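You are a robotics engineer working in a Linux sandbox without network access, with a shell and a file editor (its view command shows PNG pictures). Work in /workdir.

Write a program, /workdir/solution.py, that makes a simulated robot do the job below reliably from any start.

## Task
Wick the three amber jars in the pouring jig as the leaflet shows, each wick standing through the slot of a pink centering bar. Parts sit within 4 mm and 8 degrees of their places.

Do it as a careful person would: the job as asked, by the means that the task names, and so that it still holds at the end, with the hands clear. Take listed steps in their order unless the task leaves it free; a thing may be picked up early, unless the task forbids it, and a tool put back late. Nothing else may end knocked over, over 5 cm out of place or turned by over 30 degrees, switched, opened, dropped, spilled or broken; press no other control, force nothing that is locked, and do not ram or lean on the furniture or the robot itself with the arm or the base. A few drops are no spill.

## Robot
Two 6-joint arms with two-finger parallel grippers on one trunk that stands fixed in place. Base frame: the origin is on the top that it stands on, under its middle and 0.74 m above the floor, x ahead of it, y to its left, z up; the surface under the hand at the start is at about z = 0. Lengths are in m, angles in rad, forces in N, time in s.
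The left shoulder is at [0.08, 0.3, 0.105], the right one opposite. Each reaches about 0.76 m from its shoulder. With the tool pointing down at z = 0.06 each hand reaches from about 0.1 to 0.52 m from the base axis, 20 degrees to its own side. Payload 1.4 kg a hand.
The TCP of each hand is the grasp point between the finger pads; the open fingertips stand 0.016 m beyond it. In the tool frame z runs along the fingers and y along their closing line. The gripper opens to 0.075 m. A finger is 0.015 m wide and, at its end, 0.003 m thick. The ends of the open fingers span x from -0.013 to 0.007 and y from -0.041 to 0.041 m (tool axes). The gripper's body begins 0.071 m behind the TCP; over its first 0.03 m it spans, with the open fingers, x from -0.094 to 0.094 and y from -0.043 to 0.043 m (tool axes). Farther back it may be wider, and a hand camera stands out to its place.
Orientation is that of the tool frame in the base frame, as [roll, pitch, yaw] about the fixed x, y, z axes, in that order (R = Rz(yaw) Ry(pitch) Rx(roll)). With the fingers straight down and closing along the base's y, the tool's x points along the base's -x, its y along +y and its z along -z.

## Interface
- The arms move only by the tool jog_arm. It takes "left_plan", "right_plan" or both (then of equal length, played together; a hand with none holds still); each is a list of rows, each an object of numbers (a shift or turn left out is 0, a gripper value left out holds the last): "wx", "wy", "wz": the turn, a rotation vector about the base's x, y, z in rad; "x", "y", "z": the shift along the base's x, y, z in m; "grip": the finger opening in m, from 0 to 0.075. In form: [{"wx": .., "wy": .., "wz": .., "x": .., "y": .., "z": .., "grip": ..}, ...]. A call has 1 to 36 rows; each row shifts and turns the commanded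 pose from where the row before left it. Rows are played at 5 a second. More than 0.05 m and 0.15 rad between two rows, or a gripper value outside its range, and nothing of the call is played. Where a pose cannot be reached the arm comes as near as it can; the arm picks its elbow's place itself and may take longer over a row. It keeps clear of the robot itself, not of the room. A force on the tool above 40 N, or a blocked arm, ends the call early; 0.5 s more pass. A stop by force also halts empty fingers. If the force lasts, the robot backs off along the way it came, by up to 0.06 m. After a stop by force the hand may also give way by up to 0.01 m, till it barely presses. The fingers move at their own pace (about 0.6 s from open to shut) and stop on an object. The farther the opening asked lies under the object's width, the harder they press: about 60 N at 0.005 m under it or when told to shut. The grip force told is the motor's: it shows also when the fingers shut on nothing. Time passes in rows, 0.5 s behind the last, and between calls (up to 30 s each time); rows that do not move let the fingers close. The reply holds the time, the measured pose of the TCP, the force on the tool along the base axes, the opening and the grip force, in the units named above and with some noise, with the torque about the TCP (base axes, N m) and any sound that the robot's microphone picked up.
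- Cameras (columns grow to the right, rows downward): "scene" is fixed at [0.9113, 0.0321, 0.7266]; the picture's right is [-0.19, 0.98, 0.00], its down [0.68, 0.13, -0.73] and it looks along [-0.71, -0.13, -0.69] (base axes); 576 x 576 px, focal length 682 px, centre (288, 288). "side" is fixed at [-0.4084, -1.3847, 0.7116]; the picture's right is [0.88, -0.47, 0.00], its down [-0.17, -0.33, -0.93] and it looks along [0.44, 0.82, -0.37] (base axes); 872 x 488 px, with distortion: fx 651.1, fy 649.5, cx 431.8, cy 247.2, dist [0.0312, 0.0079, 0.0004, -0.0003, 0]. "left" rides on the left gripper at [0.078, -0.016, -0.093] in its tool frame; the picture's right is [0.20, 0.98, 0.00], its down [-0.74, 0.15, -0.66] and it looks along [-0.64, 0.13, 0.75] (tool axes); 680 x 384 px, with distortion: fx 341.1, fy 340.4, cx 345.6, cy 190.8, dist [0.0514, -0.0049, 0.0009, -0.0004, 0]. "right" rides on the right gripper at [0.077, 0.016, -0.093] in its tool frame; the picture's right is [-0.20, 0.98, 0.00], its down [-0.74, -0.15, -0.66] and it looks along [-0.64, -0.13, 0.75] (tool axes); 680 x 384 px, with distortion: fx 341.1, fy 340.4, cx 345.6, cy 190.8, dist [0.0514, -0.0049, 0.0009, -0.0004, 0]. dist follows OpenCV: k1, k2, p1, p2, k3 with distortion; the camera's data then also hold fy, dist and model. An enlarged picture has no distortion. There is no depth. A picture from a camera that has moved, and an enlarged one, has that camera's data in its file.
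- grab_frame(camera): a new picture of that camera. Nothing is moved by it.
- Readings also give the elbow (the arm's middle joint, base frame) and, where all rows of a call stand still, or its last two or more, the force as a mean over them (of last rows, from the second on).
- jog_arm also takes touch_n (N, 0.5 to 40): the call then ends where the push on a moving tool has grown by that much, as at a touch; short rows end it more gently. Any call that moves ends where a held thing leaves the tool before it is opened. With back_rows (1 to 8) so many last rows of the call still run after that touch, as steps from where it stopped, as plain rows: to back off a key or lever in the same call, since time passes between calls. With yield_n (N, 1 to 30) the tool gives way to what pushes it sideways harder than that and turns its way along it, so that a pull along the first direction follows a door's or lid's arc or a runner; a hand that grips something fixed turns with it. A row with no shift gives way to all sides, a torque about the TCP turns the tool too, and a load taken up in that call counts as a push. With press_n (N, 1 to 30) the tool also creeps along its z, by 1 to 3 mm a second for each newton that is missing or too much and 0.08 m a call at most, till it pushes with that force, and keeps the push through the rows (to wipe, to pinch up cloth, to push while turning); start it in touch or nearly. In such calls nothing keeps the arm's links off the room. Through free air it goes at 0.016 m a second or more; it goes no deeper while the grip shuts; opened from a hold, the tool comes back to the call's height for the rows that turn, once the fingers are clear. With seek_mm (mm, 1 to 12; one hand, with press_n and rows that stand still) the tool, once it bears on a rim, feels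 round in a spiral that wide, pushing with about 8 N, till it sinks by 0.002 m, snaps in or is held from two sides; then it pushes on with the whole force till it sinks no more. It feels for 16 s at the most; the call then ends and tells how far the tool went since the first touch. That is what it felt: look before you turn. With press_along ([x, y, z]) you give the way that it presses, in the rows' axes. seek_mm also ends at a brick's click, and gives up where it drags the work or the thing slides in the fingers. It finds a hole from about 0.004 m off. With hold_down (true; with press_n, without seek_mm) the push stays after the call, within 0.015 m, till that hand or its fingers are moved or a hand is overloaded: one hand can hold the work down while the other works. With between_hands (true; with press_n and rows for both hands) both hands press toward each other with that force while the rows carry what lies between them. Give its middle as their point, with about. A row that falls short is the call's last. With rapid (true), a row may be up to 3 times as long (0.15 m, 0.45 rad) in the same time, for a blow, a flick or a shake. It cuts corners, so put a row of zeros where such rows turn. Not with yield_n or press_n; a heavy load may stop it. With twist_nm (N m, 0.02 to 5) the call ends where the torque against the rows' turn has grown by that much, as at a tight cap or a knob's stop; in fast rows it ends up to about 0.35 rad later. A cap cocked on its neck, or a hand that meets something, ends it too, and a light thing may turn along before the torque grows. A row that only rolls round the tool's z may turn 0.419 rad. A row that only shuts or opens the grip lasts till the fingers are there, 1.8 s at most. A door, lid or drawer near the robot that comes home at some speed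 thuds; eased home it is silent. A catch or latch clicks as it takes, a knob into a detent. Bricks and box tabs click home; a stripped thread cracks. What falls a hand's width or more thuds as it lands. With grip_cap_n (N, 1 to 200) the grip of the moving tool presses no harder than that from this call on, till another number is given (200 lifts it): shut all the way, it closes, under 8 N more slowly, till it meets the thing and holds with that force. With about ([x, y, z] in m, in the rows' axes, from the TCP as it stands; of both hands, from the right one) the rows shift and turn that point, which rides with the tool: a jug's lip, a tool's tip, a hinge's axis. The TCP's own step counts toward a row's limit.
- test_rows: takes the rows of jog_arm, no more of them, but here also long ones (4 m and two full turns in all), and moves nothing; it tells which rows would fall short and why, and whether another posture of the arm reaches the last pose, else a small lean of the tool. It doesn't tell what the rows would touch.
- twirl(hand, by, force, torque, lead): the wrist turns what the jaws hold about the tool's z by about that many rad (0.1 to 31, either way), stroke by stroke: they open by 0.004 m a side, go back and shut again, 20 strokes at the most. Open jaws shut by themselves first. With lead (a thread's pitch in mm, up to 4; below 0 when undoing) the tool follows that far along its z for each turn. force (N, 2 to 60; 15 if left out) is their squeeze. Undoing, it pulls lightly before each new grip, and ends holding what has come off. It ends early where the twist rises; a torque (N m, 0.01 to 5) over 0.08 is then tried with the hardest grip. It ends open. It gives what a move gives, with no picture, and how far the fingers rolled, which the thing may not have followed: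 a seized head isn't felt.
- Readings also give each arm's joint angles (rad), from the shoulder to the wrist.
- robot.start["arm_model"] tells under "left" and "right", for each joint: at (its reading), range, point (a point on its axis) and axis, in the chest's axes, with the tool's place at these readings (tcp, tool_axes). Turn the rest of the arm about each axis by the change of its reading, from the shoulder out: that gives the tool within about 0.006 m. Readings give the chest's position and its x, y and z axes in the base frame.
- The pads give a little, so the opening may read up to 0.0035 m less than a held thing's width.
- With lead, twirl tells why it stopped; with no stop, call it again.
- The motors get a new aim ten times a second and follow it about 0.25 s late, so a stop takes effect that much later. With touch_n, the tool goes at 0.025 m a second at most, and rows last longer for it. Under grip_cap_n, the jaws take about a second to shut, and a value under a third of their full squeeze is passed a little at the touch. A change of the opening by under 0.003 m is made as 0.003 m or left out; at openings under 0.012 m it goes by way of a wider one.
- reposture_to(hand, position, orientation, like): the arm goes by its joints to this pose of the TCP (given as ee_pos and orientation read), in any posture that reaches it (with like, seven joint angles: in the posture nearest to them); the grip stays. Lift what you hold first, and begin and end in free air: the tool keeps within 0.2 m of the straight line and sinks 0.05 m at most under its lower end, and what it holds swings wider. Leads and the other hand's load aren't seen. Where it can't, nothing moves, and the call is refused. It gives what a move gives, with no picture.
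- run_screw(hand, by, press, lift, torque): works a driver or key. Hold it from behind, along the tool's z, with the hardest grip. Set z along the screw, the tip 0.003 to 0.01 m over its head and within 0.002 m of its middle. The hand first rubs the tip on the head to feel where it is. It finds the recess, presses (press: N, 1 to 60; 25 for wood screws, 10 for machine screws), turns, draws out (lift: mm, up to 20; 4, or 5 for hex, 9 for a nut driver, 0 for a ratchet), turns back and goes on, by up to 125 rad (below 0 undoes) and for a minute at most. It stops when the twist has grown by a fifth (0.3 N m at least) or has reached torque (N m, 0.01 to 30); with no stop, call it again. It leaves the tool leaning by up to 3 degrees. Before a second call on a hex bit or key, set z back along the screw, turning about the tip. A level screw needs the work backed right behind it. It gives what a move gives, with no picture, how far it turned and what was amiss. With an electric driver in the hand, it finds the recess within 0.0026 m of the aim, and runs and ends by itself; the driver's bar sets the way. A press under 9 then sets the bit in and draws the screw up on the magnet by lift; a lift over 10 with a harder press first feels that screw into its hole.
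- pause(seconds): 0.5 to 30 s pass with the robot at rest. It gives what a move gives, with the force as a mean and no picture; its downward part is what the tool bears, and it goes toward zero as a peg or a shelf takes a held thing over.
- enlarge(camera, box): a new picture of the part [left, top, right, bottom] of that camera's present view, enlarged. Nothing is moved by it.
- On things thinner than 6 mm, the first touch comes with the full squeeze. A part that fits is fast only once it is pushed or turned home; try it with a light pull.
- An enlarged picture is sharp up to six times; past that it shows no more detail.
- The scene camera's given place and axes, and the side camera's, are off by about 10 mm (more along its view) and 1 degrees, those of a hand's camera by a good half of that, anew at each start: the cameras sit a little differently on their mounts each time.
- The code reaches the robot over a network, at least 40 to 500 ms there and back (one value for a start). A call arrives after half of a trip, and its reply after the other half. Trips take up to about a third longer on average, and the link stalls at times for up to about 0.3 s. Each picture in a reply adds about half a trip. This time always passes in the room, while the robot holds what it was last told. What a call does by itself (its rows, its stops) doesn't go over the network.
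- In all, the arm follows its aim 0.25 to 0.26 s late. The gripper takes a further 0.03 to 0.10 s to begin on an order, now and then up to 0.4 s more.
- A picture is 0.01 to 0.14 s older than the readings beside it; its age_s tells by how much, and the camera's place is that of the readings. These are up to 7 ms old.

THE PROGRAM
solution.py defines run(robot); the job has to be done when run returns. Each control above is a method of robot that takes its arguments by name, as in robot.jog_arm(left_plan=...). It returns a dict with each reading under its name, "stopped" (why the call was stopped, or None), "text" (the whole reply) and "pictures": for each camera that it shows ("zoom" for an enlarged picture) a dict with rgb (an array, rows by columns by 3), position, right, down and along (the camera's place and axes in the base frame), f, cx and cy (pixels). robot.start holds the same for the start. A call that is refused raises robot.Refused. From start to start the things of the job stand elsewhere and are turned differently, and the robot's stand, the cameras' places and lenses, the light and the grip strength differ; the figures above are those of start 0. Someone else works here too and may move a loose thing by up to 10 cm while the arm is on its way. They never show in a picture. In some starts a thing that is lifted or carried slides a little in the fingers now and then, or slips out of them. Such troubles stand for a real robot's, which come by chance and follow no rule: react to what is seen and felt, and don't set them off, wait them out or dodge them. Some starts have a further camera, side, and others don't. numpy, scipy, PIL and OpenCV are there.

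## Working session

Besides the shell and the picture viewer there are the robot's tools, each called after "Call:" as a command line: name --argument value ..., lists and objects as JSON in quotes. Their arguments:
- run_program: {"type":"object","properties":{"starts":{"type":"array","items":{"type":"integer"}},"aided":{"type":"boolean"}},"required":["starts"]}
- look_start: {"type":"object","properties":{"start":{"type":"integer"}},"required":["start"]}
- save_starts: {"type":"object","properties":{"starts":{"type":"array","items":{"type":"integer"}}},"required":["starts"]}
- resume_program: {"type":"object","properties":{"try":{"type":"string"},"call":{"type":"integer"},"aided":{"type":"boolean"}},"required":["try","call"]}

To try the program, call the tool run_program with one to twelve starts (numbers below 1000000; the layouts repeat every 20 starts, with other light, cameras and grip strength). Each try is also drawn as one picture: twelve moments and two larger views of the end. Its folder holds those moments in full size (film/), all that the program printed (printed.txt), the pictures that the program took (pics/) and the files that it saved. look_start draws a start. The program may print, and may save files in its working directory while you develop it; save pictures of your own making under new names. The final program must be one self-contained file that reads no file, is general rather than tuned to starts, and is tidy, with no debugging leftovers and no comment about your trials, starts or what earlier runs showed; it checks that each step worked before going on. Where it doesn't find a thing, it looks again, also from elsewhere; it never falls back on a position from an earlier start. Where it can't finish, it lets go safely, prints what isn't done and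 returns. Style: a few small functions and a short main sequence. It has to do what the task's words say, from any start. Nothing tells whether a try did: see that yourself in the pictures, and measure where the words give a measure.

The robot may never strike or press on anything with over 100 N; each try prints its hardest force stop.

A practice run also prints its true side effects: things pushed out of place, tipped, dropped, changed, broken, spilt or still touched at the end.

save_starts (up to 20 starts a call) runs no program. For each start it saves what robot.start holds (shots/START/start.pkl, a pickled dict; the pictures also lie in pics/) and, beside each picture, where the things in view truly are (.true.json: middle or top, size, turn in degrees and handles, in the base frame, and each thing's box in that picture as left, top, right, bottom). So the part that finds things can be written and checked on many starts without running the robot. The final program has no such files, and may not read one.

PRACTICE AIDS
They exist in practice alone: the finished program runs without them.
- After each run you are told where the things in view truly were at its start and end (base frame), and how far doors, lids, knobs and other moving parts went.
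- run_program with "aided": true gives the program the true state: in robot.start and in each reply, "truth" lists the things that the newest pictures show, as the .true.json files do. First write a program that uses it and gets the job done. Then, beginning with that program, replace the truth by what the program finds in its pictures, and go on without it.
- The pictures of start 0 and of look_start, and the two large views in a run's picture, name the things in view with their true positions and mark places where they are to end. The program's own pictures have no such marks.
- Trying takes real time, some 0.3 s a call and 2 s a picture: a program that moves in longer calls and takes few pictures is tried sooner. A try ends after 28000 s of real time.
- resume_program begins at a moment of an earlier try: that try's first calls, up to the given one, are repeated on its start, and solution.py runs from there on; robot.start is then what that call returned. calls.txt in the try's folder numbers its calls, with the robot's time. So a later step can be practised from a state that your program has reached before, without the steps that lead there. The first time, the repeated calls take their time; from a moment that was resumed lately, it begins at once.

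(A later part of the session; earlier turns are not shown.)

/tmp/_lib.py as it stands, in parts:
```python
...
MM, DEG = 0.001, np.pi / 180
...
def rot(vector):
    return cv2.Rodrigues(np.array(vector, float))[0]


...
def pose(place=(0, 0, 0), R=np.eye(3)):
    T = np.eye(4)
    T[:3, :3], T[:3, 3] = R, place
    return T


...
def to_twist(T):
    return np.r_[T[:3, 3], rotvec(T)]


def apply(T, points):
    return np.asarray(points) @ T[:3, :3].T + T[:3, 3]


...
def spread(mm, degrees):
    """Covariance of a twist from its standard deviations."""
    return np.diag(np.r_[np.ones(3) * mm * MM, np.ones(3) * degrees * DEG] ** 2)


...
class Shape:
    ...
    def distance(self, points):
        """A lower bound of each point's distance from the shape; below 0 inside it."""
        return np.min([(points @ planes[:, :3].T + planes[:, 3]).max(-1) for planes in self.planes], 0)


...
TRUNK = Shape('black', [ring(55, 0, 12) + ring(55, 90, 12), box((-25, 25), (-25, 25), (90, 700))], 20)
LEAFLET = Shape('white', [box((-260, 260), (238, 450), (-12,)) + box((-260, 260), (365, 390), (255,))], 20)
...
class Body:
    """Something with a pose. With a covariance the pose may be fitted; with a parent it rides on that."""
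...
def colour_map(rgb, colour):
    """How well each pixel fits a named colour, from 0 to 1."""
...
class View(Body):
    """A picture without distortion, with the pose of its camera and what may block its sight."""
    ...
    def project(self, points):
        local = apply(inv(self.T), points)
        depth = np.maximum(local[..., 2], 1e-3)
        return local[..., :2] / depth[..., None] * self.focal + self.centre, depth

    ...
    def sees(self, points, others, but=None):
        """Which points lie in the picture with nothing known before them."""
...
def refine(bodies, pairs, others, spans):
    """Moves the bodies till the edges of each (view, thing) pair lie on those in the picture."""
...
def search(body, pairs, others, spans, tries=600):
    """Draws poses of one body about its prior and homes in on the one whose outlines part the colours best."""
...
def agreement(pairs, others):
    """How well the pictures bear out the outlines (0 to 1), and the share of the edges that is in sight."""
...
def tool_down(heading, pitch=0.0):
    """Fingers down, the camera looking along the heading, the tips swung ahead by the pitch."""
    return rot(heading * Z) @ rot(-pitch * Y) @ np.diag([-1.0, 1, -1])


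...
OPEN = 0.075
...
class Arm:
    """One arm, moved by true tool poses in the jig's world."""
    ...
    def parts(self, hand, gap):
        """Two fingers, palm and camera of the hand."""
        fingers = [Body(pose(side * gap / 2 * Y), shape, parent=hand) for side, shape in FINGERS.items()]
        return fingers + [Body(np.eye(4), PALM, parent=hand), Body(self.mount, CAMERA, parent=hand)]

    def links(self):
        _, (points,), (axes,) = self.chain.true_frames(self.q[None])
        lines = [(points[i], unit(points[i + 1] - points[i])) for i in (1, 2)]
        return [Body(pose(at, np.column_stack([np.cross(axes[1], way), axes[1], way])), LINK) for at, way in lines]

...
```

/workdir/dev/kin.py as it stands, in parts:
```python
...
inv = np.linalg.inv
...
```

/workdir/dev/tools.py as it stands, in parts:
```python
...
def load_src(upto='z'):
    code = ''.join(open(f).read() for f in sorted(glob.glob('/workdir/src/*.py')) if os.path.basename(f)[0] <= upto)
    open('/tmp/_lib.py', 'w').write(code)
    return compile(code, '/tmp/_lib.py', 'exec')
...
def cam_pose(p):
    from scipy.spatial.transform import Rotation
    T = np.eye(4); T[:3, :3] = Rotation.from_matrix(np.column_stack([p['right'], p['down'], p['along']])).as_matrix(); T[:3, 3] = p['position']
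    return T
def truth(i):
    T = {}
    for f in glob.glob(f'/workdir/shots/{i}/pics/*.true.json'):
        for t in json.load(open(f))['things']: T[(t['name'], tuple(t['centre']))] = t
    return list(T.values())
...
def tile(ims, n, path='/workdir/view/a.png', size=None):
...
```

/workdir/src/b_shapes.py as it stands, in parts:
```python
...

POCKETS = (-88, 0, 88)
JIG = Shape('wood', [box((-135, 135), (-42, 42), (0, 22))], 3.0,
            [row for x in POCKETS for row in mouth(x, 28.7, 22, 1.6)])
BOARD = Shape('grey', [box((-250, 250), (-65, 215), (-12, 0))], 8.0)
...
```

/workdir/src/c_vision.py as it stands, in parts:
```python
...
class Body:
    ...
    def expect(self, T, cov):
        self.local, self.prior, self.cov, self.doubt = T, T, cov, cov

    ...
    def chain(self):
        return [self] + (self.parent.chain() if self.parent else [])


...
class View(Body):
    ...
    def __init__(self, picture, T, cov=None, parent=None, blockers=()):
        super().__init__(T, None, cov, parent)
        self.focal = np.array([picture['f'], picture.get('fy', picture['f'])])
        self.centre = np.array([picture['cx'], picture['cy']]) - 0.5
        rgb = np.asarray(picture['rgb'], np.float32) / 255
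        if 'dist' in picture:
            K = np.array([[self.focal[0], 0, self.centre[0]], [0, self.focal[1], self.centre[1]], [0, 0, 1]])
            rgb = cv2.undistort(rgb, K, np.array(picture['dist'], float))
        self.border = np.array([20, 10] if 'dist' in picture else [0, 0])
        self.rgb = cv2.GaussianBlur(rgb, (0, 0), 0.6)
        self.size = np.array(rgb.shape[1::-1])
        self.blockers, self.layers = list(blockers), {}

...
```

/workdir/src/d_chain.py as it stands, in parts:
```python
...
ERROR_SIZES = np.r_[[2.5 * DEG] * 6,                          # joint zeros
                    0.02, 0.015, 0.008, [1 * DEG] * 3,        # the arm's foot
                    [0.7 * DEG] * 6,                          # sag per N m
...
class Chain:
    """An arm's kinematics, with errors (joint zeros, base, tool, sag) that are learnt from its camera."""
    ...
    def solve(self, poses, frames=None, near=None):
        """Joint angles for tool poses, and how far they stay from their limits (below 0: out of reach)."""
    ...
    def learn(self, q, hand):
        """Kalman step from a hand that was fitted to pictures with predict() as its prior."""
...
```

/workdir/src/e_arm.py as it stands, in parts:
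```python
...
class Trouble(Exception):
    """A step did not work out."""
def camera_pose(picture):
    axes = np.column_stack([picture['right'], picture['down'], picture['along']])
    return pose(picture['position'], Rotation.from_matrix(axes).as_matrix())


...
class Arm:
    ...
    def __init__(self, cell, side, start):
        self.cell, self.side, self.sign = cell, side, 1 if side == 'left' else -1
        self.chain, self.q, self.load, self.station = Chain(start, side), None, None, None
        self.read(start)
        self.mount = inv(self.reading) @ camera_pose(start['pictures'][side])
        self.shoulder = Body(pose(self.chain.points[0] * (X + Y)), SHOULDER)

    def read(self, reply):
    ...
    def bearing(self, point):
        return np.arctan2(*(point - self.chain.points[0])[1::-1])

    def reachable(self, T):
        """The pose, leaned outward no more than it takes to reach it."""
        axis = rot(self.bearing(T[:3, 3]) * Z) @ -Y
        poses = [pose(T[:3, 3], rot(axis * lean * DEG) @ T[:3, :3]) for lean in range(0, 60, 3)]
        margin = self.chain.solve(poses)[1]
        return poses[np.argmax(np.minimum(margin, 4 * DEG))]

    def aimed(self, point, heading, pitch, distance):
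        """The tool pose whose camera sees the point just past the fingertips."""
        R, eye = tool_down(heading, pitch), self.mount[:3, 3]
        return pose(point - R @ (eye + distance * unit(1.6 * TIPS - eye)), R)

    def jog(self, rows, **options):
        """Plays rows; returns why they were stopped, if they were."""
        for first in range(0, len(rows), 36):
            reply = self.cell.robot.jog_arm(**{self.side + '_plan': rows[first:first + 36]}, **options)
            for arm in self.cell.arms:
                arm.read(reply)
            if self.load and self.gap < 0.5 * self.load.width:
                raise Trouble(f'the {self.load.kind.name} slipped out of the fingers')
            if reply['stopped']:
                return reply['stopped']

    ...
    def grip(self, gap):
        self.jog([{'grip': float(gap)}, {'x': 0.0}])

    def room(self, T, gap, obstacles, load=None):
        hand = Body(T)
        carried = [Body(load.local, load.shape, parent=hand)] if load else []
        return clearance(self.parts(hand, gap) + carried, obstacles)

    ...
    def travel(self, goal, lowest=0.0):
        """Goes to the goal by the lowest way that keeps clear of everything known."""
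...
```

```bash
cd /workdir
cat > src/g_finding.py <<'EOF'
# ---------------------------------------------------------------- finding things

SPOTS = np.array([(x, y, 0) for x in np.arange(0.06, 0.58, 0.005) for y in np.arange(-0.5, 0.5, 0.005)])
HEADINGS = [rot(angle * DEG * Z) for angle in range(0, 360, 12)]


def votes(colour, points, views, others):
    """How well the points have the colour, as a mean over the views that see them."""
    total, count = np.zeros(len(points)), np.zeros(len(points))
    for view in views:
        seen = np.flatnonzero(view.sees(points, others))
        if len(seen):
            pixels, depth = view.project(points[seen])
            reach = 0.002 * view.focal[0] / np.median(depth)
            fit = cv2.dilate(colour_map(view.rgb, colour), np.ones((2 * round(reach) + 1,) * 2))
            total[seen] += cv2.GaussianBlur(fit, (0, 0), reach / 2)[tuple(pixels.round().astype(int).T[::-1])]
            count[seen] += 1
    return total / (count + 0.3)


def guesses(colour, probes, middles, rest, views, others, count):
    """The likeliest poses by colour alone. A probe is a point and +1 or -1: whether it should have the colour."""
    middles = middles[votes(colour, middles + rest @ probes[0, :3], views, others) > 0.2]
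    points = middles[:, None, None] + np.array([probes[:, :3] @ (turn @ rest).T for turn in HEADINGS])
    cells, which = np.unique((points.reshape(-1, 3) / 0.002).round().astype(int) @ [1 << 24, 1 << 12, 1],
                             return_index=True, return_inverse=True)[1:]
    fits = votes(colour, points.reshape(-1, 3)[cells], views, others)[which].reshape(points.shape[:3])
    scores, found = fits @ probes[:, 3] / np.sum(probes[:, 3] > 0), []
    while len(found) < count and scores.max(initial=0) > 0.2:
        i, k = np.unravel_index(scores.argmax(), scores.shape)
        found.append((scores[i, k], pose(middles[i], HEADINGS[k] @ rest)))
        scores[norm(middles - middles[i], axis=1) < 0.7 * norm(probes[:, :3], axis=1).min(where=probes[:, 3] < 0, initial=1) + 0.01] = 0
    return found


def find_jig(view):
    """How well the jig agrees with this one view, and its pose by that view."""
    inner = [(x, y, 22, 1) for x in (44, -44, 128, -128) for y in (0, 34, -34)] + \
            [(x, y, 22, 1) for x in POCKETS for y in (36, -36)]
    outer = [(x, y, 11, -1) for x in range(-120, 121, 60) for y in (65, -65)] + \
            [(x, y, 11, -1) for x in (155, -155) for y in (25, -25)]
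    probes = np.array([(0, 0, 22, 1)] + inner + outer) * (MM, MM, MM, 1)
    best = 0, None
    for _, T in guesses('wood', probes, SPOTS[::3] + BOARD_TOP * Z, np.eye(3), [view], [], 3):
        jig = Body(T if T[0, 1] > 0 else T @ pose(R=rot(np.pi * Z)), JIG, spread(np.array([8, 8, 15]), 3.5))
        search(jig, [(view, jig)], [], [10, 7, 5, 3, 2])
        jig.prior = jig.local
        refine([jig], [(view, jig), (view, Body(np.eye(4), BOARD, parent=jig))], [jig], [6, 3, 2, 1])
        score, share = agreement([(view, jig)], [])
        best = max(best, (score * min(1, 1.5 * share), jig.T), key=lambda entry: entry[0])
    return best
EOF
sed -i 's/^POCKETS = (-88, 0, 88)/POCKETS, BOARD_TOP = (-88, 0, 88), 0.012/' src/b_shapes.py
cat > dev/t9.py <<'EOF'
from tools import *
exec(load_src('g'))
import time
for i in map(int,sys.argv[1:]):
    s=pickle.load(open(f'../shots/{i}/start.pkl','rb')); p=s['pictures']['scene']
    j=[t for t in truth(i) if t['name']=='pouring jig'][0]['centre']
    arms=[Arm(None,h,s) for h in('left','right')]
    bl=[b for a in arms for b in a.parts(a.hand,OPEN)+a.links()]
    v=View(p,cam_pose(p),blockers=bl); t0=time.time()
    sc,T=find_jig(v)
    print(i,'%.1fs %.2f'%(time.time()-t0,sc), None if T is None else to_twist(inv(pose([j[0],j[1],0.012],rot([0,0,-np.pi/2])))@T)/([MM]*3+[DEG]*3))
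EOF
cd dev; export OMP_NUM_THREADS=1; (python3 t9.py $(seq 0 19) > /tmp/o1 &  python3 t9.py $(seq 20 39) > /tmp/o2; wait); cat /tmp/o1 /tmp/o2
```

```text
0 0.6s 0.45 [ 5.51 -6.68 -4.88  1.46 -0.51  0.23]
1 0.7s 0.57 [ 35.88  -7.85 -11.17   0.67  -1.81   1.57]
2 0.5s 0.66 [30.44 -2.51 -9.02 -0.31 -1.61  0.2 ]
3 0.6s 0.64 [ 8.35 -8.99  6.87  0.09 -0.27 -1.3 ]
4 0.6s 0.64 [-8.59  4.88 -0.21  0.52  0.17 -0.6 ]
5 0.5s 0.63 [-13.15   4.17 -25.26  -0.7    0.06   0.47]
6 0.7s 0.57 [-3.51  3.73 16.82  0.7  -0.38 -0.32]
7 0.7s 0.68 [-2.28 -0.55 28.52 -0.9   0.23  0.31]
8 0.6s 0.57 [13.3   4.25  3.81 -0.19 -0.24 -0.86]
9 0.6s 0.67 [-9.11  2.05  3.78 -0.09  0.48  0.01]
10 0.6s 0.60 [-4.76 11.32 14.14 -0.35 -0.21 -0.61]
11 0.6s 0.59 [-27.19   4.81  15.31  -0.47   1.45  -0.71]
12 0.8s 0.61 [-5.87 -0.66  7.24 -0.48  1.44  0.55]
13 0.5s 0.51 [18.95 -0.58 -2.14 -0.18 -0.18  1.43]
14 0.5s 0.53 [-20.1  -20.96 -13.6   -0.38   0.18  -1.37]
15 0.6s 0.61 [-11.05 -11.45   3.25  -1.06   0.23  -0.26]
16 0.6s 0.59 [-13.39   7.31  -6.99   0.39   0.03  -0.48]
17 0.6s 0.61 [-12.61  -0.54   4.53   0.25   0.35  -0.58]
18 0.7s 0.60 [ 1.48  1.34 -1.08  0.3   0.   -0.17]
19 0.6s 0.69 [  5.64 -13.76   1.74  -0.41  -0.4    0.44]
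20 0.7s 0.64 [ 8.25  5.73  6.93 -0.12 -0.87 -0.41]
21 0.6s 0.59 [ 0.87 -2.22 -9.44 -0.41  0.37  0.18]
22 0.6s 0.56 [ 7.96 -6.45  8.32 -0.21 -1.05  0.09]
23 0.8s 0.55 [-10.74  -4.32  -0.65   0.18   0.16   0.01]
24 0.6s 0.61 [ 3.99 14.96 14.05  0.68  0.29  0.43]
25 0.7s 0.22 [435.01 157.42   5.26   6.5    6.16 -22.34]
26 0.6s 0.63 [  0.43 -17.07   7.85   0.11  -0.14  -0.08]
27 0.6s 0.53 [-1.57 18.24  6.27  0.65  0.17  0.18]
28 0.6s 0.64 [ 22.99  -2.92 -19.58  -0.03   0.01  -1.22]
29 0.7s 0.59 [  4.72  14.71 -14.82   0.2    0.08   1.1 ]
30 0.5s 0.48 [-3.78  4.42  6.1  -0.31  0.21  0.53]
31 0.6s 0.60 [14.52 -2.19  8.57 -0.3   0.2   0.78]
32 0.6s 0.54 [-11.56   8.37  22.75  -0.85   0.28  -0.64]
33 0.5s 0.51 [  4.21  14.26 -28.67   1.34   0.13   0.46]
34 0.6s 0.58 [ 13.04 -17.02 -16.97  -0.49   0.56  -1.03]
35 0.6s 0.66 [  6.17 -10.78  -3.3   -1.27  -0.64  -0.15]
36 0.7s 0.62 [-10.41 -18.35  -6.9    0.18  -0.3   -0.89]
37 0.8s 0.60 [  1.91 -31.33 -14.69   0.1   -1.19   0.92]
38 0.6s 0.60 [-20.58 -25.91 -37.05  -0.82   1.25  -0.78]
39 0.6s 0.67 [ -8.82  13.46 -10.95   0.65  -0.3   -0.9 ]
```

```bash
cd /workdir; sed -i 's/0.02, 0.015, 0.008, \[1 \* DEG\] \* 3,        # the arm/0.02, 0.02, 0.008, [1 * DEG] * 3,         # the arm/' src/d_chain.py
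python3 - <<'EOF'
s=open('src/e_arm.py').read()
s=s.replace('''        self.chain, self.q, self.load, self.station = Chain(start, side), None, None, None
        self.read(start)
        self.mount = inv(self.reading) @ camera_pose(start['pictures'][side])
''','''        self.chain, self.q, self.load = Chain(start, side), None, None
        self.read(start)
        self.lens = start['pictures'][side]
        self.mount = inv(self.reading) @ camera_pose(self.lens)
''')
open('src/e_arm.py','w').write(s)
EOF
cat > src/h_cell.py <<'EOF'
# ---------------------------------------------------------------- the workplace

def zoom_box(lens, T, points):
    """A box round the points in the picture of a camera at this pose; None if they are out of it."""
    local = apply(inv(T), points)
    flat = local[:, :2] / np.maximum(local[:, 2:], 1e-3)
    flat = flat * (1 + lens.get('dist', [0])[0] * np.minimum(np.sum(flat ** 2, 1, keepdims=True), 2))
    pixels, size = flat * lens['f'] + (lens['cx'], lens['cy']), np.array(lens['rgb'].shape[1::-1])
    middle = (pixels.min(0) + pixels.max(0)) / 2
    half = size / 2 * np.clip(np.max((np.ptp(pixels, axis=0) + 16) / size), 1 / 5, 1)
    if np.all((middle > 0) & (middle < size)):
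        middle = np.clip(middle, half, size - half)
        return [round(edge) for edge in np.r_[middle - half, middle + half]]


class Cell:
    """The robot, and what it knows of the things before it. The jig fixes the frame."""

    def __init__(self, robot):
        self.robot, self.things, self.jig = robot, [], None
        self.arms = [Arm(self, side, robot.start) for side in ('left', 'right')]
        self.lens = robot.start['pictures']['scene']
        self.scene = Body(camera_pose(self.lens), cov=spread(12, 1))
        self.fixed = [Body(np.eye(4), TRUNK)]

    def all(self, kind):
        return [thing for thing in self.things if thing.kind is kind]

    def solids(self):
        return self.fixed + self.things

    def ground(self, points):
        """The height of the table, the board or the jig at these points."""
        return np.max([np.where(body.shape.distance(apply(inv(body.T), points * (X + Y) + (top - MM) * Z)) < 0, top, 0)
                       for body, top in ((self.board, BOARD_TOP), (self.jig, BOARD_TOP + 0.022))], 0)

    def robot_parts(self, arms):
        return [part for arm in arms for part in arm.parts(arm.hand, arm.gap) + arm.links() + [arm.shoulder]]

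    def obstacles(self, arm, but=None):
        others = self.robot_parts([other for other in self.arms if other is not arm])
        return [body for body in self.solids() if body is not but] + others + [arm.shoulder]

    def view(self, arm=None, focus=None):
        """A new picture from an arm's camera or the scene's; with a focus, enlarged round those points."""
        name, lens, parent, mount = (arm.side, arm.lens, arm.hand, arm.mount) if arm else \
            ('scene', self.lens, self.scene, np.eye(4))
        if focus is None:
            picture = self.robot.grab_frame(camera=name)['pictures'][name]
        else:
            box = zoom_box(lens, parent.T @ mount, focus)
            if box is None:
                return None
            picture = self.robot.enlarge(camera=name, box=box)['pictures']['zoom']
        own = arm.parts(arm.hand, arm.gap)[:3] if arm else []
        return View(picture, mount, parent=parent,
                    blockers=own + self.robot_parts([other for other in self.arms if other is not arm]))

    def calibrate(self, arm):
        """Finds where the arm's camera sits, from the fingers in its pictures; returns the last of them."""
        mount, pairs = Body(arm.mount, cov=spread(5.5, 0.35)), []
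        for gap in (0.03, OPEN):
            arm.grip(gap)
            view = self.view(arm)
            alone = View(view.picture, np.eye(4), parent=mount)
            pairs += [(alone, finger) for finger in arm.parts(None, arm.gap)[:2]]
        search(mount, pairs, [], [4, 3, 2, 1, 1])
        refine([mount], pairs, [], [2, 1, 1])
        arm.mount = view.local = mount.T
        return view

    def anchor(self, views):
        """Finds the jig in the first of the views that shows it well."""
        for view in views:
            score, T = find_jig(view)
            if score > 0.4:
                self.jig = Body(pose((*T[:2, 3], BOARD_TOP), rot(np.arctan2(T[1, 0], T[0, 0]) * Z)), JIG)
                self.board, self.leaflet = Body(self.jig.T, BOARD), Body(self.jig.T, LEAFLET)
                self.fixed += [self.jig, self.board, self.leaflet]
                return True

    def fix(self, view):
        """Corrects the pose of the view's camera by the jig and the board; tells whether they were seen."""
        body, pairs = view.parent, [(view, self.jig), (view, self.board)]
        lever = apply(inv(body.T), self.jig.T[:3, 3])
        slopes = np.c_[np.eye(3), np.cross(np.eye(3), lever).T]
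        doubt = np.sqrt(np.trace(slopes @ body.cov @ slopes.T))
        if doubt > 0.015:
            score, T = find_jig(view)
            if score < 0.35:
                return False
            body.local = self.jig.T @ inv(T) @ body.T
        elif doubt > 0.003:
            search(body, pairs[:1], self.solids(), [7, 5, 3, 2])
        refine([body], pairs, self.solids(), [4, 2, 1])
        score, share = agreement(pairs[:1], self.solids())
        if score < 0.3 or share < 0.15:
            body.expect(body.prior, body.cov)
        return score >= 0.3 and share >= 0.15

    def station(self, arm):
        """Where an idle arm waits, its camera along the jig."""
        point = self.jig.T[:3, 3] + 0.05 * Z
        return arm.reachable(arm.aimed(point, -arm.sign * 100 * DEG, 25 * DEG, 0.44))

    def outlooks(self, arm):
        """Poses from which the arm's camera sees the jig and the table round it."""
        aims = ((0.0, 0.04, -15, 5, 0.33), (0.03, 0.06, -130, 10, 0.36), (0.06, 0.2, -10, 10, 0.35))
        return [arm.reachable(arm.aimed(self.jig.T[:3, 3] + (x, arm.sign * y, 0), arm.sign * heading * DEG, pitch * DEG, far))
                for x, y, heading, pitch, far in aims] + [self.station(arm)]

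    def start(self):
        """Raises the arms, finds the jig and sets every camera right by it."""
        first = View(self.lens, np.eye(4), parent=self.scene, blockers=self.robot_parts(self.arms))
        for arm in self.arms:
            arm.travel(arm.reachable(arm.aimed(0.3 * X, -arm.sign * 65 * DEG, 20 * DEG, 0.48)), 0.2)
        views = [self.calibrate(arm) for arm in self.arms]
        scene = self.view()
        if not self.anchor([scene, first, *views]):
            raise Trouble('the jig is not to be seen')
        for arm, view in zip(self.arms, views):
            if self.fix(view):
                arm.learn()
        if self.fix(scene) or self.fix(first):
            self.scene.expect(self.scene.T, self.scene.doubt + spread(0.2, 0.02))

    def survey(self):
        """Looks over the table with every camera."""
        views = []
        for arm in self.arms:
            for T in self.outlooks(arm):
                arm.travel(T, 0.17)
                views.append(self.view(arm))
                if self.fix(views[-1]):
                    arm.learn()
        return views + [self.view()]


EOF
sed -i 's/^        self.blockers, self.layers = list(blockers), {}/        self.picture, self.blockers, self.layers = picture, list(blockers), {}/' src/c_vision.py
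cat > dev/recorder.py <<'EOF'

# ---- dev only
import pickle, time, traceback
np.set_printoptions(precision=1, suppress=True, linewidth=200)
class Recorder:
    def __init__(self, robot):
        self._r, self.start, self.Refused, self.log, self.truth = robot, robot.start, robot.Refused, [], robot.start.get('truth')
    def __getattr__(self, name):
        def call(**kw):
            try: r = getattr(self._r, name)(**kw)
            except self.Refused as e:
                self.log.append((name, kw, str(e))); raise
            k = {a: b for a, b in r.items() if a != 'pictures'}
            k['pictures'] = {c: {a: b for a, b in p.items() if a != 'rgb'} for c, p in (r.get('pictures') or {}).items()}
            self.log.append((name, kw, k))
            if r.get('truth'): self.truth = r['truth']
            return r
        return call
_run = run
def run(robot):
    if hasattr(robot, 'replay'): return _run(robot)
    rec = Recorder(robot)
    try: _run(rec)
    except Exception: traceback.print_exc()
    finally:
        pickle.dump(dict(start=robot.start, log=rec.log), open('log.pkl', 'wb'))
        print('cpu %.0f s, calls %d, pictures %d' % (time.process_time(), len(rec.log), sum(1 for e in rec.log if e[0] in ('grab_frame', 'enlarge'))))
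EOF
cat >> dev/tools.py <<'EOF'
class Replay:
    replay = True
    class Refused(Exception): pass
    class End(BaseException): pass
    def __init__(s, folder, strict=False):
        folder = glob.glob(f'/workdir/runs/{folder}*')[0] if not folder.startswith('/') else folder
        L = pickle.load(open(folder + '/log.pkl', 'rb')); s.start, s.log, s.i, s.truth = L['start'], L['log'], 0, L['start'].get('truth')
        fs = [f for f in sorted(glob.glob(folder + '/pics/*.png'), key=lambda f: int(os.path.basename(f).split('_')[0])) if not os.path.basename(f).startswith('000_')]
        s.files, k = {}, 0
        for i, e in enumerate(s.log):
            if isinstance(e[2], dict) and e[2]['pictures']: s.files[i] = fs[k]; k += 1
    def __getattr__(s, name):
        def call(**kw):
            while s.i < len(s.log) and s.log[s.i][0] != name and 'jog_arm' in (name, s.log[s.i][0]):
                if name == 'jog_arm': return s.last
                s.last = s.log[s.i][2]; s.i += 1
            if s.i >= len(s.log): raise Replay.End()
            n, k, r = s.log[s.i]
            assert n == name, (s.i, n, name)
            if isinstance(r, str): s.i += 1; raise Replay.Refused(r)
            r = dict(r)
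            if r['pictures']: r['pictures'] = {c: dict(p, rgb=cv2.imread(s.files[s.i])[:, :, ::-1]) for c, p in r['pictures'].items()}
            else: s.last = r
            if r.get('truth'): s.truth = r['truth']
            s.i += 1
            return r
        return call
EOF
cat > dev/exp4.py <<'EOF'
def run(robot):
    cell = Cell(robot)
    cell.start()
    print([to_twist(inv(inv(a.reading)@camera_pose(robot.grab_frame(camera=a.side)['pictures'][a.side]))@a.mount)/([MM]*3+[DEG]*3) for a in cell.arms[:0]])
    views = cell.survey()
    for arm in cell.arms:
        v = cell.view(arm, apply(cell.jig.T, JIG.cloud))
EOF
cat > build.sh <<'EOF'
#!/bin/bash
# build.sh [extra files]: solution.py = src/* + extras
cd /workdir; cat src/*.py "$@" > solution.py; python3 -c "import ast;ast.parse(open('solution.py').read())"; wc -l solution.py
EOF
chmod +x build.sh; ./build.sh dev/exp4.py dev/recorder.py
cat > dev/fake.py <<'EOF'
"""A kinematic stand-in with blank pictures, to catch plain errors."""
from tools import *
exec(load_src('h'))
s=pickle.load(open('../shots/0/start.pkl','rb'))
class R: start=s
c=Cell(R); c.jig=Body(pose([0.28,-0.07,0.012],rot([0,0,-np.pi/2])),JIG)
for jx,jy in((.28,-.07),(.23,.08),(.23,-.12),(.28,.03)):
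  c.jig.local[:2,3]=jx,jy
  for a in c.arms:
    for T in [a.reachable(a.aimed(0.3 * X, -a.sign * 65 * DEG, 20 * DEG, 0.48))]+c.outlooks(a):
        q,m=a.chain.solve(T); print(a.side,T[:3,3],'z',T[:3,2],'margin',m/DEG,q/DEG)
EOF
cd dev; python3 fake.py
```

```text
921 solution.py
left [0.15 0.24 0.22] z [ 0.4  -0.49 -0.77] margin [4.14] [[ 20.89 -54.26 114.75  83.86  71.66 -40.11]]
left [ 0.16 -0.02  0.18] z [ 0.11 -0.12 -0.99] margin [7.09] [[68.8  12.08 78.08 80.91 93.58 53.74]]
left [0.39 0.13 0.19] z [ 0.07 -0.23 -0.97] margin [6.57] [[  30.06   13.21   75.12   81.43   80.65 -100.13]]
left [0.19 0.13 0.18] z [ 0.17 -0.03 -0.98] margin [4.95] [[ 49.92 -11.49 100.75  83.05  96.39  39.48]]
left [0.29 0.2  0.23] z [ 0.14 -0.51 -0.85] margin [4.81] [[ 15.46 -14.39  93.64  83.19  63.   -83.57]]
right [ 0.15 -0.24  0.22] z [ 0.4   0.5  -0.77] margin [4.26] [[ 22.25 -54.14 114.43  83.74  72.17 -38.8 ]]
right [ 0.16 -0.12  0.18] z [ 0.11  0.07 -0.99] margin [4.56] [[ 55.94 -12.41 102.22  83.44  92.98  40.86]]
right [ 0.39 -0.27  0.19] z [ 0.48  0.19 -0.85] margin [-3.89] [[   8.92  -18.14  114.67   52.78   83.28 -121.89]]
right [ 0.19 -0.27  0.18] z [ 0.27  0.05 -0.96] margin [4.49] [[ 11.99 -32.99 113.49  83.51  90.32   1.96]]
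right [ 0.29 -0.34  0.23] z [ 0.3   0.36 -0.88] margin [-3.01] [[ -18.38  -18.45   96.27   91.01   64.32 -120.84]]
left [0.15 0.24 0.22] z [ 0.4  -0.49 -0.77] margin [4.14] [[ 20.89 -54.26 114.75  83.86  71.66 -40.11]]
left [0.11 0.13 0.18] z [ 0.11 -0.12 -0.99] margin [4.09] [[ 66.15 -22.03 109.05  83.91  93.02  51.13]]
left [0.34 0.28 0.19] z [ 0.57 -0.19 -0.8 ] margin [-4.17] [[   9.04  -34.39  127.28   50.51   84.3  -122.17]]
left [0.14 0.28 0.18] z [ 0.55 -0.11 -0.83] margin [4.46] [[ 10.8  -59.37 121.84  83.54  89.58   1.01]]
left [0.24 0.35 0.23] z [ 0.3  -0.32 -0.9 ] margin [-11.45] [[ -26.37  -25.84  100.24   97.69   65.22 -129.46]]
right [ 0.15 -0.24  0.22] z [ 0.4   0.5  -0.77] margin [4.26] [[ 22.25 -54.14 114.43  83.74  72.17 -38.8 ]]
right [0.11 0.03 0.18] z [ 0.1   0.13 -0.99] margin [6.54] [[77.13 11.38 78.84 81.46 93.93 62.08]]
right [ 0.34 -0.12  0.19] z [ 0.02  0.22 -0.98] margin [4.97] [[ 35.9    7.31  81.41  83.03  80.44 -94.19]]
right [ 0.14 -0.12  0.18] z [ 0.19  0.08 -0.98] margin [4.54] [[ 62.55 -17.56 105.    83.46  97.74  52.15]]
right [ 0.24 -0.19  0.23] z [ 0.12  0.54 -0.83] margin [4.37] [[ 21.78 -23.86  99.74  83.63  63.02 -76.39]]
left [0.15 0.24 0.22] z [ 0.4  -0.49 -0.77] margin [4.14] [[ 20.89 -54.26 114.75  83.86  71.66 -40.11]]
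left [ 0.11 -0.07  0.18] z [ 0.1  -0.18 -0.98] margin [8.27] [[78.4  17.4  71.65 79.73 93.79 63.39]]
left [0.34 0.08 0.19] z [ 0.01 -0.23 -0.97] margin [4.97] [[ 40.94  12.94  74.89  83.03  80.38 -89.08]]
left [0.14 0.08 0.18] z [ 0.19 -0.08 -0.98] margin [6.02] [[ 67.   -10.07  99.61  81.98  98.21  56.61]]
left [0.24 0.15 0.23] z [ 0.03 -0.51 -0.86] margin [5.11] [[ 32.1  -15.97  94.09  82.89  65.78 -65.54]]
right [ 0.15 -0.24  0.22] z [ 0.4   0.5  -0.77] margin [4.26] [[ 22.25 -54.14 114.43  83.74  72.17 -38.8 ]]
right [ 0.11 -0.17  0.18] z [ 0.15  0.22 -0.96] margin [4.19] [[ 58.61 -34.65 115.47  83.81  91.12  43.9 ]]
right [ 0.34 -0.32  0.19] z [ 0.58  0.09 -0.81] margin [-12.57] [[   0.54  -34.75  127.26   52.06   84.92 -130.57]]
right [ 0.14 -0.32  0.18] z [ 0.59 -0.09 -0.81] margin [4.62] [[  6.03 -61.39 122.63  83.38  98.42  -7.72]]
right [ 0.24 -0.39  0.23] z [ 0.15  0.31 -0.94] margin [-18.8] [[ -33.59  -13.92   90.5   106.53   70.12 -136.8 ]]
left [0.15 0.24 0.22] z [ 0.4  -0.49 -0.77] margin [4.14] [[ 20.89 -54.26 114.75  83.86  71.66 -40.11]]
left [0.16 0.08 0.18] z [ 0.11 -0.07 -0.99] margin [5.61] [[60.88 -5.34 96.48 82.39 93.31 45.79]]
left [0.39 0.23 0.19] z [ 0.42 -0.25 -0.87] margin [2.91] [[  15.61  -14.01  110.23   55.05   82.58 -115.09]]
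left [0.19 0.23 0.18] z [ 0.22 -0.05 -0.97] margin [4.04] [[ 25.88 -27.77 111.2   83.96  92.63  15.67]]
left [0.29 0.3  0.23] z [ 0.39 -0.42 -0.82] margin [6.2] [[ -10.5   -26.3   104.23   81.62   60.99 -111.8 ]]
right [ 0.15 -0.24  0.22] z [ 0.4   0.5  -0.77] margin [4.26] [[ 22.25 -54.14 114.43  83.74  72.17 -38.8 ]]
right [ 0.16 -0.02  0.18] z [ 0.1   0.07 -0.99] margin [4.96] [[66.26  6.75 84.09 83.04 93.66 51.18]]
right [ 0.39 -0.17  0.19] z [ 0.08  0.21 -0.97] margin [6.31] [[  24.53    9.07   79.97   81.69   80.88 -105.72]]
right [ 0.19 -0.17  0.18] z [ 0.21  0.07 -0.98] margin [6.07] [[ 42.23 -20.17 106.77  81.93  95.18  31.86]]
right [ 0.29 -0.24  0.23] z [ 0.24  0.5  -0.83] margin [5.02] [[  5.48 -20.29  98.46  82.98  61.6  -94.41]]
```

```bash
cd /workdir; python3 - <<'EOF'
s=open('src/e_arm.py').read()
a=s.index('    def aimed('); b=s.index('    def jog(')
s=s[:a]+'''    def lookout(self, x, y, heading, pitch, z=0.19):
        """A pose to look from; y and the heading (degrees) count toward the arm's own side."""
        place = np.array([x, self.sign * y, z])
        roll = np.clip(self.sign * heading * DEG - self.bearing(place), -95 * DEG, 95 * DEG)
        return self.reachable(pose(place, tool_down(self.bearing(place) + roll, pitch * DEG)))

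'''+s[b:]
open('src/e_arm.py','w').write(s)
s=open('src/h_cell.py').read()
a=s.index('    def station('); b=s.index('    def start(')
s=s[:a]+'''    def station(self, arm):
        """Where an idle arm waits, its camera looking along the jig."""
        return arm.lookout(0.3, arm.sign * self.jig.T[1, 3] + 0.3, -95, 25, 0.2)

    def outlooks(self, arm):
        """Poses from which the arm's camera sees the jig and the table round it."""
        x, y = self.jig.T[0, 3], arm.sign * self.jig.T[1, 3]
        return [arm.lookout(x - 0.06, y + 0.05, -15, 0, 0.18), arm.lookout(x + 0.15, y + 0.1, -125, 5, 0.18),
                arm.lookout(0.28, 0.22, 10, 0), self.station(arm)]

'''+s[b:]
s=s.replace("arm.travel(arm.reachable(arm.aimed(0.3 * X, -arm.sign * 65 * DEG, 20 * DEG, 0.48)), 0.2)","arm.travel(arm.lookout(0.24, 0.24, -80, 15, 0.21), 0.2)")
open('src/h_cell.py','w').write(s)
s=open('dev/fake.py').read()
s=s.replace("a.reachable(a.aimed(0.3 * X, -a.sign * 65 * DEG, 20 * DEG, 0.48))","a.lookout(0.24, 0.24, -80, 15, 0.21)").replace("print(a.side,T[:3,3],'z',T[:3,2],'margin',m/DEG,q/DEG)","v=View(dict(a.lens),a.mount,parent=Body(T),blockers=a.parts(Body(T),OPEN)[:3]); print(a.side,T[:3,3],'margin %.0f'%(m[0]/DEG),(q[0]/DEG).round(),'jig seen %.2f'%v.sees(apply(c.jig.T,JIG.cloud),[]).mean(),'room %.3f'%a.room(T,OPEN,c.fixed+[a.shoulder]))")
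open('dev/fake.py','w').write(s)
EOF
cd dev; python3 fake.py
```

```text
left [0.24 0.24 0.21] margin 6 [ 18. -27. 105.  82.  77. -61.] jig seen 0.84 room 0.030
left [ 0.22 -0.02  0.18] margin 5 [58. 19. 69. 83. 89. 43.] jig seen 0.97 room 0.030
left [0.43 0.03 0.18] margin 7 [ 40.  32.  52.  81.  86. -85.] jig seen 0.73 room 0.030
left [0.28 0.22 0.19] margin 6 [15. -6. 95. 82. 89. 25.] jig seen 0.00 room 0.030
left [0.3  0.23 0.2 ] margin 5 [  8. -12.  98.  83.  64. -86.] jig seen 1.00 room 0.030
right [ 0.24 -0.24  0.21] margin 6 [ 18. -27. 105.  82.  77. -61.] jig seen 0.79 room 0.030
right [ 0.22 -0.12  0.18] margin 5 [43. -3. 94. 83. 89. 28.] jig seen 0.98 room 0.030
right [ 0.43 -0.17  0.18] margin 5 [ 24.  20.  69.  83.  86. -90.] jig seen 0.62 room 0.030
right [ 0.28 -0.22  0.19] margin 6 [15. -6. 95. 82. 89. 25.] jig seen 0.12 room 0.030
right [ 0.3  -0.37  0.2 ] margin 6 [ -25.  -16.  102.   82.   63. -105.] jig seen 0.45 room 0.030
left [0.24 0.24 0.21] margin 6 [ 18. -27. 105.  82.  77. -61.] jig seen 0.67 room 0.030
left [0.17 0.13 0.18] margin 4 [ 49. -12. 102.  84.  89.  34.] jig seen 0.98 room 0.030
left [0.38 0.18 0.18] margin 5 [ 26.  11.  80.  83.  86. -90.] jig seen 0.72 room 0.030
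left [0.28 0.22 0.19] margin 6 [15. -6. 95. 82. 89. 25.] jig seen 0.00 room 0.030
left [0.3  0.38 0.2 ] margin 6 [ -27.  -15.  102.   82.   63. -105.] jig seen 0.77 room 0.030
right [ 0.24 -0.24  0.21] margin 6 [ 18. -27. 105.  82.  77. -61.] jig seen 0.62 room 0.030
right [0.17 0.03 0.18] margin 6 [65. 16. 74. 82. 89. 51.] jig seen 0.96 room 0.030
right [ 0.38 -0.02  0.18] margin 7 [ 45.  26.  59.  81.  86. -80.] jig seen 0.79 room 0.030
right [ 0.28 -0.22  0.19] margin 6 [15. -6. 95. 82. 89. 25.] jig seen 0.00 room 0.030
right [ 0.3  -0.22  0.2 ] margin 6 [ 11. -12.  98.  82.  64. -83.] jig seen 0.85 room 0.030
left [0.24 0.24 0.21] margin 6 [ 18. -27. 105.  82.  77. -61.] jig seen 0.56 room 0.030
left [ 0.17 -0.07  0.18] margin 8 [68. 22. 66. 80. 89. 53.] jig seen 0.97 room 0.030
left [ 0.38 -0.02  0.18] margin 8 [ 49.  31.  53.  80.  86. -76.] jig seen 0.75 room 0.030
left [0.28 0.22 0.19] margin 6 [15. -6. 95. 82. 89. 25.] jig seen 0.00 room 0.030
left [0.3  0.18 0.2 ] margin 5 [ 20.  -5.  92.  83.  66. -73.] jig seen 0.95 room 0.030
right [ 0.24 -0.24  0.21] margin 6 [ 18. -27. 105.  82.  77. -61.] jig seen 0.59 room 0.030
right [ 0.17 -0.17  0.18] margin 4 [ 42. -20. 108.  84.  89.  27.] jig seen 0.98 room 0.030
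right [ 0.38 -0.22  0.18] margin 5 [ 19.   8.  83.  83.  86. -90.] jig seen 0.54 room 0.030
right [ 0.28 -0.22  0.19] margin 6 [15. -6. 95. 82. 89. 25.] jig seen 0.03 room 0.030
right [ 0.3  -0.42  0.2 ] margin 4 [ -34.  -10.   97.   84.   64. -104.] jig seen 0.98 room 0.030
left [0.24 0.24 0.21] margin 6 [ 18. -27. 105.  82.  77. -61.] jig seen 0.89 room 0.030
left [0.22 0.08 0.18] margin 5 [48.  3. 88. 83. 89. 34.] jig seen 0.98 room 0.030
left [0.43 0.13 0.18] margin 9 [ 29.  20.  68.  79.  86. -91.] jig seen 0.69 room 0.030
left [0.28 0.22 0.19] margin 6 [15. -6. 95. 82. 89. 25.] jig seen 0.06 room 0.030
left [0.3  0.33 0.2 ] margin 5 [ -16.  -18.  103.   83.   63. -105.] jig seen 0.71 room 0.030
right [ 0.24 -0.24  0.21] margin 6 [ 18. -27. 105.  82.  77. -61.] jig seen 0.86 room 0.030
right [ 0.22 -0.02  0.18] margin 7 [55. 11. 79. 81. 89. 40.] jig seen 0.97 room 0.030
right [ 0.43 -0.07  0.18] margin 5 [ 36.  28.  57.  83.  86. -89.] jig seen 0.78 room 0.030
right [ 0.28 -0.22  0.19] margin 6 [15. -6. 95. 82. 89. 25.] jig seen 0.00 room 0.030
right [ 0.3  -0.27  0.2 ] margin 6 [ -2. -17. 102.  82.  63. -97.] jig seen 0.97 room 0.030
```

```bash
cd /workdir; ./build.sh dev/exp4.py dev/recorder.py
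```

```text
921 solution.py
```

Call:
run_program --starts '[0,25,7]' --aided true

```text
start 0: the program ran to its end; ended at 76 s after 30 calls; force stops 0; side effects: none; picture: runs/007_start0/film.png
truly, at the start (base frame, m): amber jar middle [0.291, 0.152, 0.042], turned -158.0 degrees; wooden wick middle [0.395, -0.035, 0.058], turned -82.0 degrees; centering bar middle [0.224, -0.346, 0.012], turned -9.0 degrees; amber jar middle [0.385, 0.13, 0.042], turned -90.0 degrees; wooden wick middle [0.395, -0.095, 0.058], turned -100.0 degrees; centering bar middle [0.331, -0.295, 0.02], turned -88.0 degrees; amber jar middle [0.405, 0.04, 0.042], turned -90.0 degrees; wooden wick middle [0.395, -0.155, 0.058], turned -87.0 degrees; centering bar middle [0.462, -0.291, 0.02], turned -27.0 degrees; yellow tea towel middle [0.363, -0.492, 0.008], its own corners [[0.211, -0.447, 0.001], [0.213, -0.578, 0.001], [0.258, -0.537, 0.006], [0.424, -0.384, 0.001]], 35% lying open; wicking board middle [0.355, -0.07, 0.01], turned -90.0 degrees; pouring jig middle [0.28, -0.07, 0.023], turned -90.0 degrees; leaflet middle [0.636, -0.065, 0.133], turned -91.0 degrees; orange t-shirt middle [0.131, 0.628, 0.032], its own corners (two of the hem, then the upper outer ends) [[0.135, 0.549, 0.001], [0.127, 0.621, 0.001], [0.229, 0.677, 0.001], [0.054, 0.573, 0.001]], the middle of its top edge [0.153, 0.712, 0.005], 20% lying open
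truly, at the end (base frame, m): amber jar middle [0.291, 0.152, 0.042], turned -158.0 degrees; wooden wick middle [0.395, -0.035, 0.058], turned -82.0 degrees; centering bar middle [0.224, -0.346, 0.012], turned -9.0 degrees; amber jar middle [0.385, 0.13, 0.042], turned -90.0 degrees; wooden wick middle [0.395, -0.095, 0.058], turned -100.0 degrees; centering bar middle [0.331, -0.295, 0.02], turned -88.0 degrees; amber jar middle [0.405, 0.04, 0.042], turned -90.0 degrees; wooden wick middle [0.395, -0.155, 0.058], turned -87.0 degrees; centering bar middle [0.462, -0.291, 0.02], turned -27.0 degrees; yellow tea towel middle [0.363, -0.492, 0.008], its own corners [[0.211, -0.447, 0.001], [0.213, -0.578, 0.001], [0.258, -0.537, 0.006], [0.424, -0.384, 0.001]], 35% lying open; pouring jig middle [0.28, -0.07, 0.023], turned -90.0 degrees; wicking board middle [0.355, -0.07, 0.01], turned -90.0 degrees
[]

start 25: the program ran to its end; ended at 78 s after 30 calls; force stops 0; side effects: none; picture: runs/007_start25/film.png
truly, at the start (base frame, m): amber jar middle [0.285, 0.23, 0.042], turned -90.0 degrees; wooden wick middle [0.395, 0.065, 0.058], turned -82.0 degrees; centering bar middle [0.306, -0.19, 0.02], turned -176.0 degrees; amber jar middle [0.455, 0.192, 0.042], turned 55.0 degrees; wooden wick middle [0.395, 0.005, 0.058], turned -100.0 degrees; centering bar middle [0.191, -0.209, 0.011], turned 50.0 degrees; amber jar middle [0.352, 0.315, 0.03], turned 85.0 degrees; wooden wick middle [0.395, -0.055, 0.058], turned -87.0 degrees; centering bar middle [0.412, -0.138, 0.02], turned 93.0 degrees; yellow tea towel middle [0.363, -0.392, 0.008], its own corners [[0.211, -0.347, 0.001], [0.213, -0.478, 0.001], [0.258, -0.437, 0.006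], [0.424, -0.284, 0.001]], 35% lying open; wicking board middle [0.355, 0.03, 0.01], turned -90.0 degrees; pouring jig middle [0.28, 0.03, 0.023], turned -90.0 degrees; leaflet middle [0.63, -0.008, 0.133], turned -91.0 degrees
truly, at the end (base frame, m): amber jar middle [0.285, 0.23, 0.042], turned -90.0 degrees; wooden wick middle [0.395, 0.065, 0.058], turned -82.0 degrees; centering bar middle [0.306, -0.19, 0.02], turned -176.0 degrees; amber jar middle [0.455, 0.192, 0.042], turned 55.0 degrees; wooden wick middle [0.395, 0.005, 0.058], turned -100.0 degrees; centering bar middle [0.191, -0.209, 0.011], turned 50.0 degrees; amber jar middle [0.352, 0.315, 0.03], turned 85.0 degrees; wooden wick middle [0.395, -0.055, 0.058], turned -87.0 degrees; centering bar middle [0.412, -0.138, 0.02], turned 93.0 degrees; yellow tea towel middle [0.363, -0.392, 0.008], its own corners [[0.211, -0.347, 0.001], [0.213, -0.478, 0.001], [0.258, -0.437, 0.006], [0.424, -0.284, 0.001]], 35% lying open; pouring jig middle [0.28, 0.03, 0.023], turned -90.0 degrees; wicking board middle [0.355, 0.03, 0.01], turned -90.0 degrees; leaflet middle [0.63, -0.008, 0.133], turned -91.0 degrees
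[]

start 7: the program ran to its end; ended at 78 s after 30 calls; force stops 0; side effects: none; picture: runs/007_start7/film.png
truly, at the start (base frame, m): amber jar middle [0.309, 0.304, 0.036], turned 78.0 degrees; wooden wick middle [0.395, 0.065, 0.058], turned -82.0 degrees; centering bar middle [0.338, -0.234, 0.016], turned 60.0 degrees; amber jar middle [0.474, -0.056, 0.042], turned -143.0 degrees; wooden wick middle [0.395, 0.005, 0.058], turned -100.0 degrees; centering bar middle [0.191, -0.033, 0.012], turned -94.0 degrees; amber jar middle [0.472, 0.176, 0.042], turned -180.0 degrees; wooden wick middle [0.395, -0.055, 0.058], turned -87.0 degrees; centering bar middle [0.476, -0.2, 0.02], turned 105.0 degrees; yellow tea towel middle [0.363, -0.392, 0.008], its own corners [[0.211, -0.347, 0.001], [0.213, -0.478, 0.001], [0.258, -0.437, 0.006], [0.424, -0.284, 0.001]], 35% lying open; wicking board middle [0.355, 0.03, 0.01], turned -90.0 degrees; pouring jig middle [0.28, 0.03, 0.023], turned -90.0 degrees; leaflet middle [0.632, 0.006, 0.133], turned -91.0 degrees
truly, at the end (base frame, m): amber jar middle [0.309, 0.304, 0.036], turned 78.0 degrees; wooden wick middle [0.395, 0.065, 0.058], turned -82.0 degrees; centering bar middle [0.338, -0.234, 0.016], turned 60.0 degrees; amber jar middle [0.474, -0.056, 0.042], turned -143.0 degrees; wooden wick middle [0.395, 0.005, 0.058], turned -100.0 degrees; centering bar middle [0.191, -0.033, 0.012], turned -94.0 degrees; amber jar middle [0.472, 0.176, 0.042], turned -180.0 degrees; wooden wick middle [0.395, -0.055, 0.058], turned -87.0 degrees; centering bar middle [0.476, -0.2, 0.02], turned 105.0 degrees; yellow tea towel middle [0.363, -0.392, 0.008], its own corners [[0.211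, -0.347, 0.001], [0.213, -0.478, 0.001], [0.258, -0.437, 0.006], [0.424, -0.284, 0.001]], 35% lying open; pouring jig middle [0.28, 0.03, 0.023], turned -90.0 degrees; wicking board middle [0.355, 0.03, 0.01], turned -90.0 degrees; leaflet middle [0.632, 0.006, 0.133], turned -91.0 degrees
[]
```

```bash
cd /workdir; ls runs/007_start0; sed -i "s/if hasattr(robot, 'replay'): return _run(robot)/if type(robot).__name__ == 'Replay': return _run(robot)/" dev/recorder.py; ./build.sh dev/exp4.py dev/recorder.py; cd dev; python3 -c "
from tools import *
fs=[f for f in sorted(glob.glob('../runs/007_start7/pics/*.png')) if '000_' not in f]
print([(os.path.basename(f),cv2.imread(f).shape) for f in fs][-3:]); print(open(fs[-1][:-3]+'json').read())
tile([cv2.imread(f) for f in fs],4,size=(480,271))"
```

```text
calls.txt
film
film.png
pics
printed.txt
solution.py
921 solution.py
[('038_scene.png', (576, 576, 3)), ('039_zoom.png', (385, 680, 3)), ('040_zoom.png', (385, 680, 3))]
{"position": [0.2819, -0.3836, 0.2448], "right": [-0.9823, 0.0884, -0.1651], "down": [-0.1203, 0.3781, 0.9179], "along": [0.1436, 0.9215, -0.3608], "f": 955.0, "cx": 157.6, "cy": 333.8, "age_s": 0.021}
```

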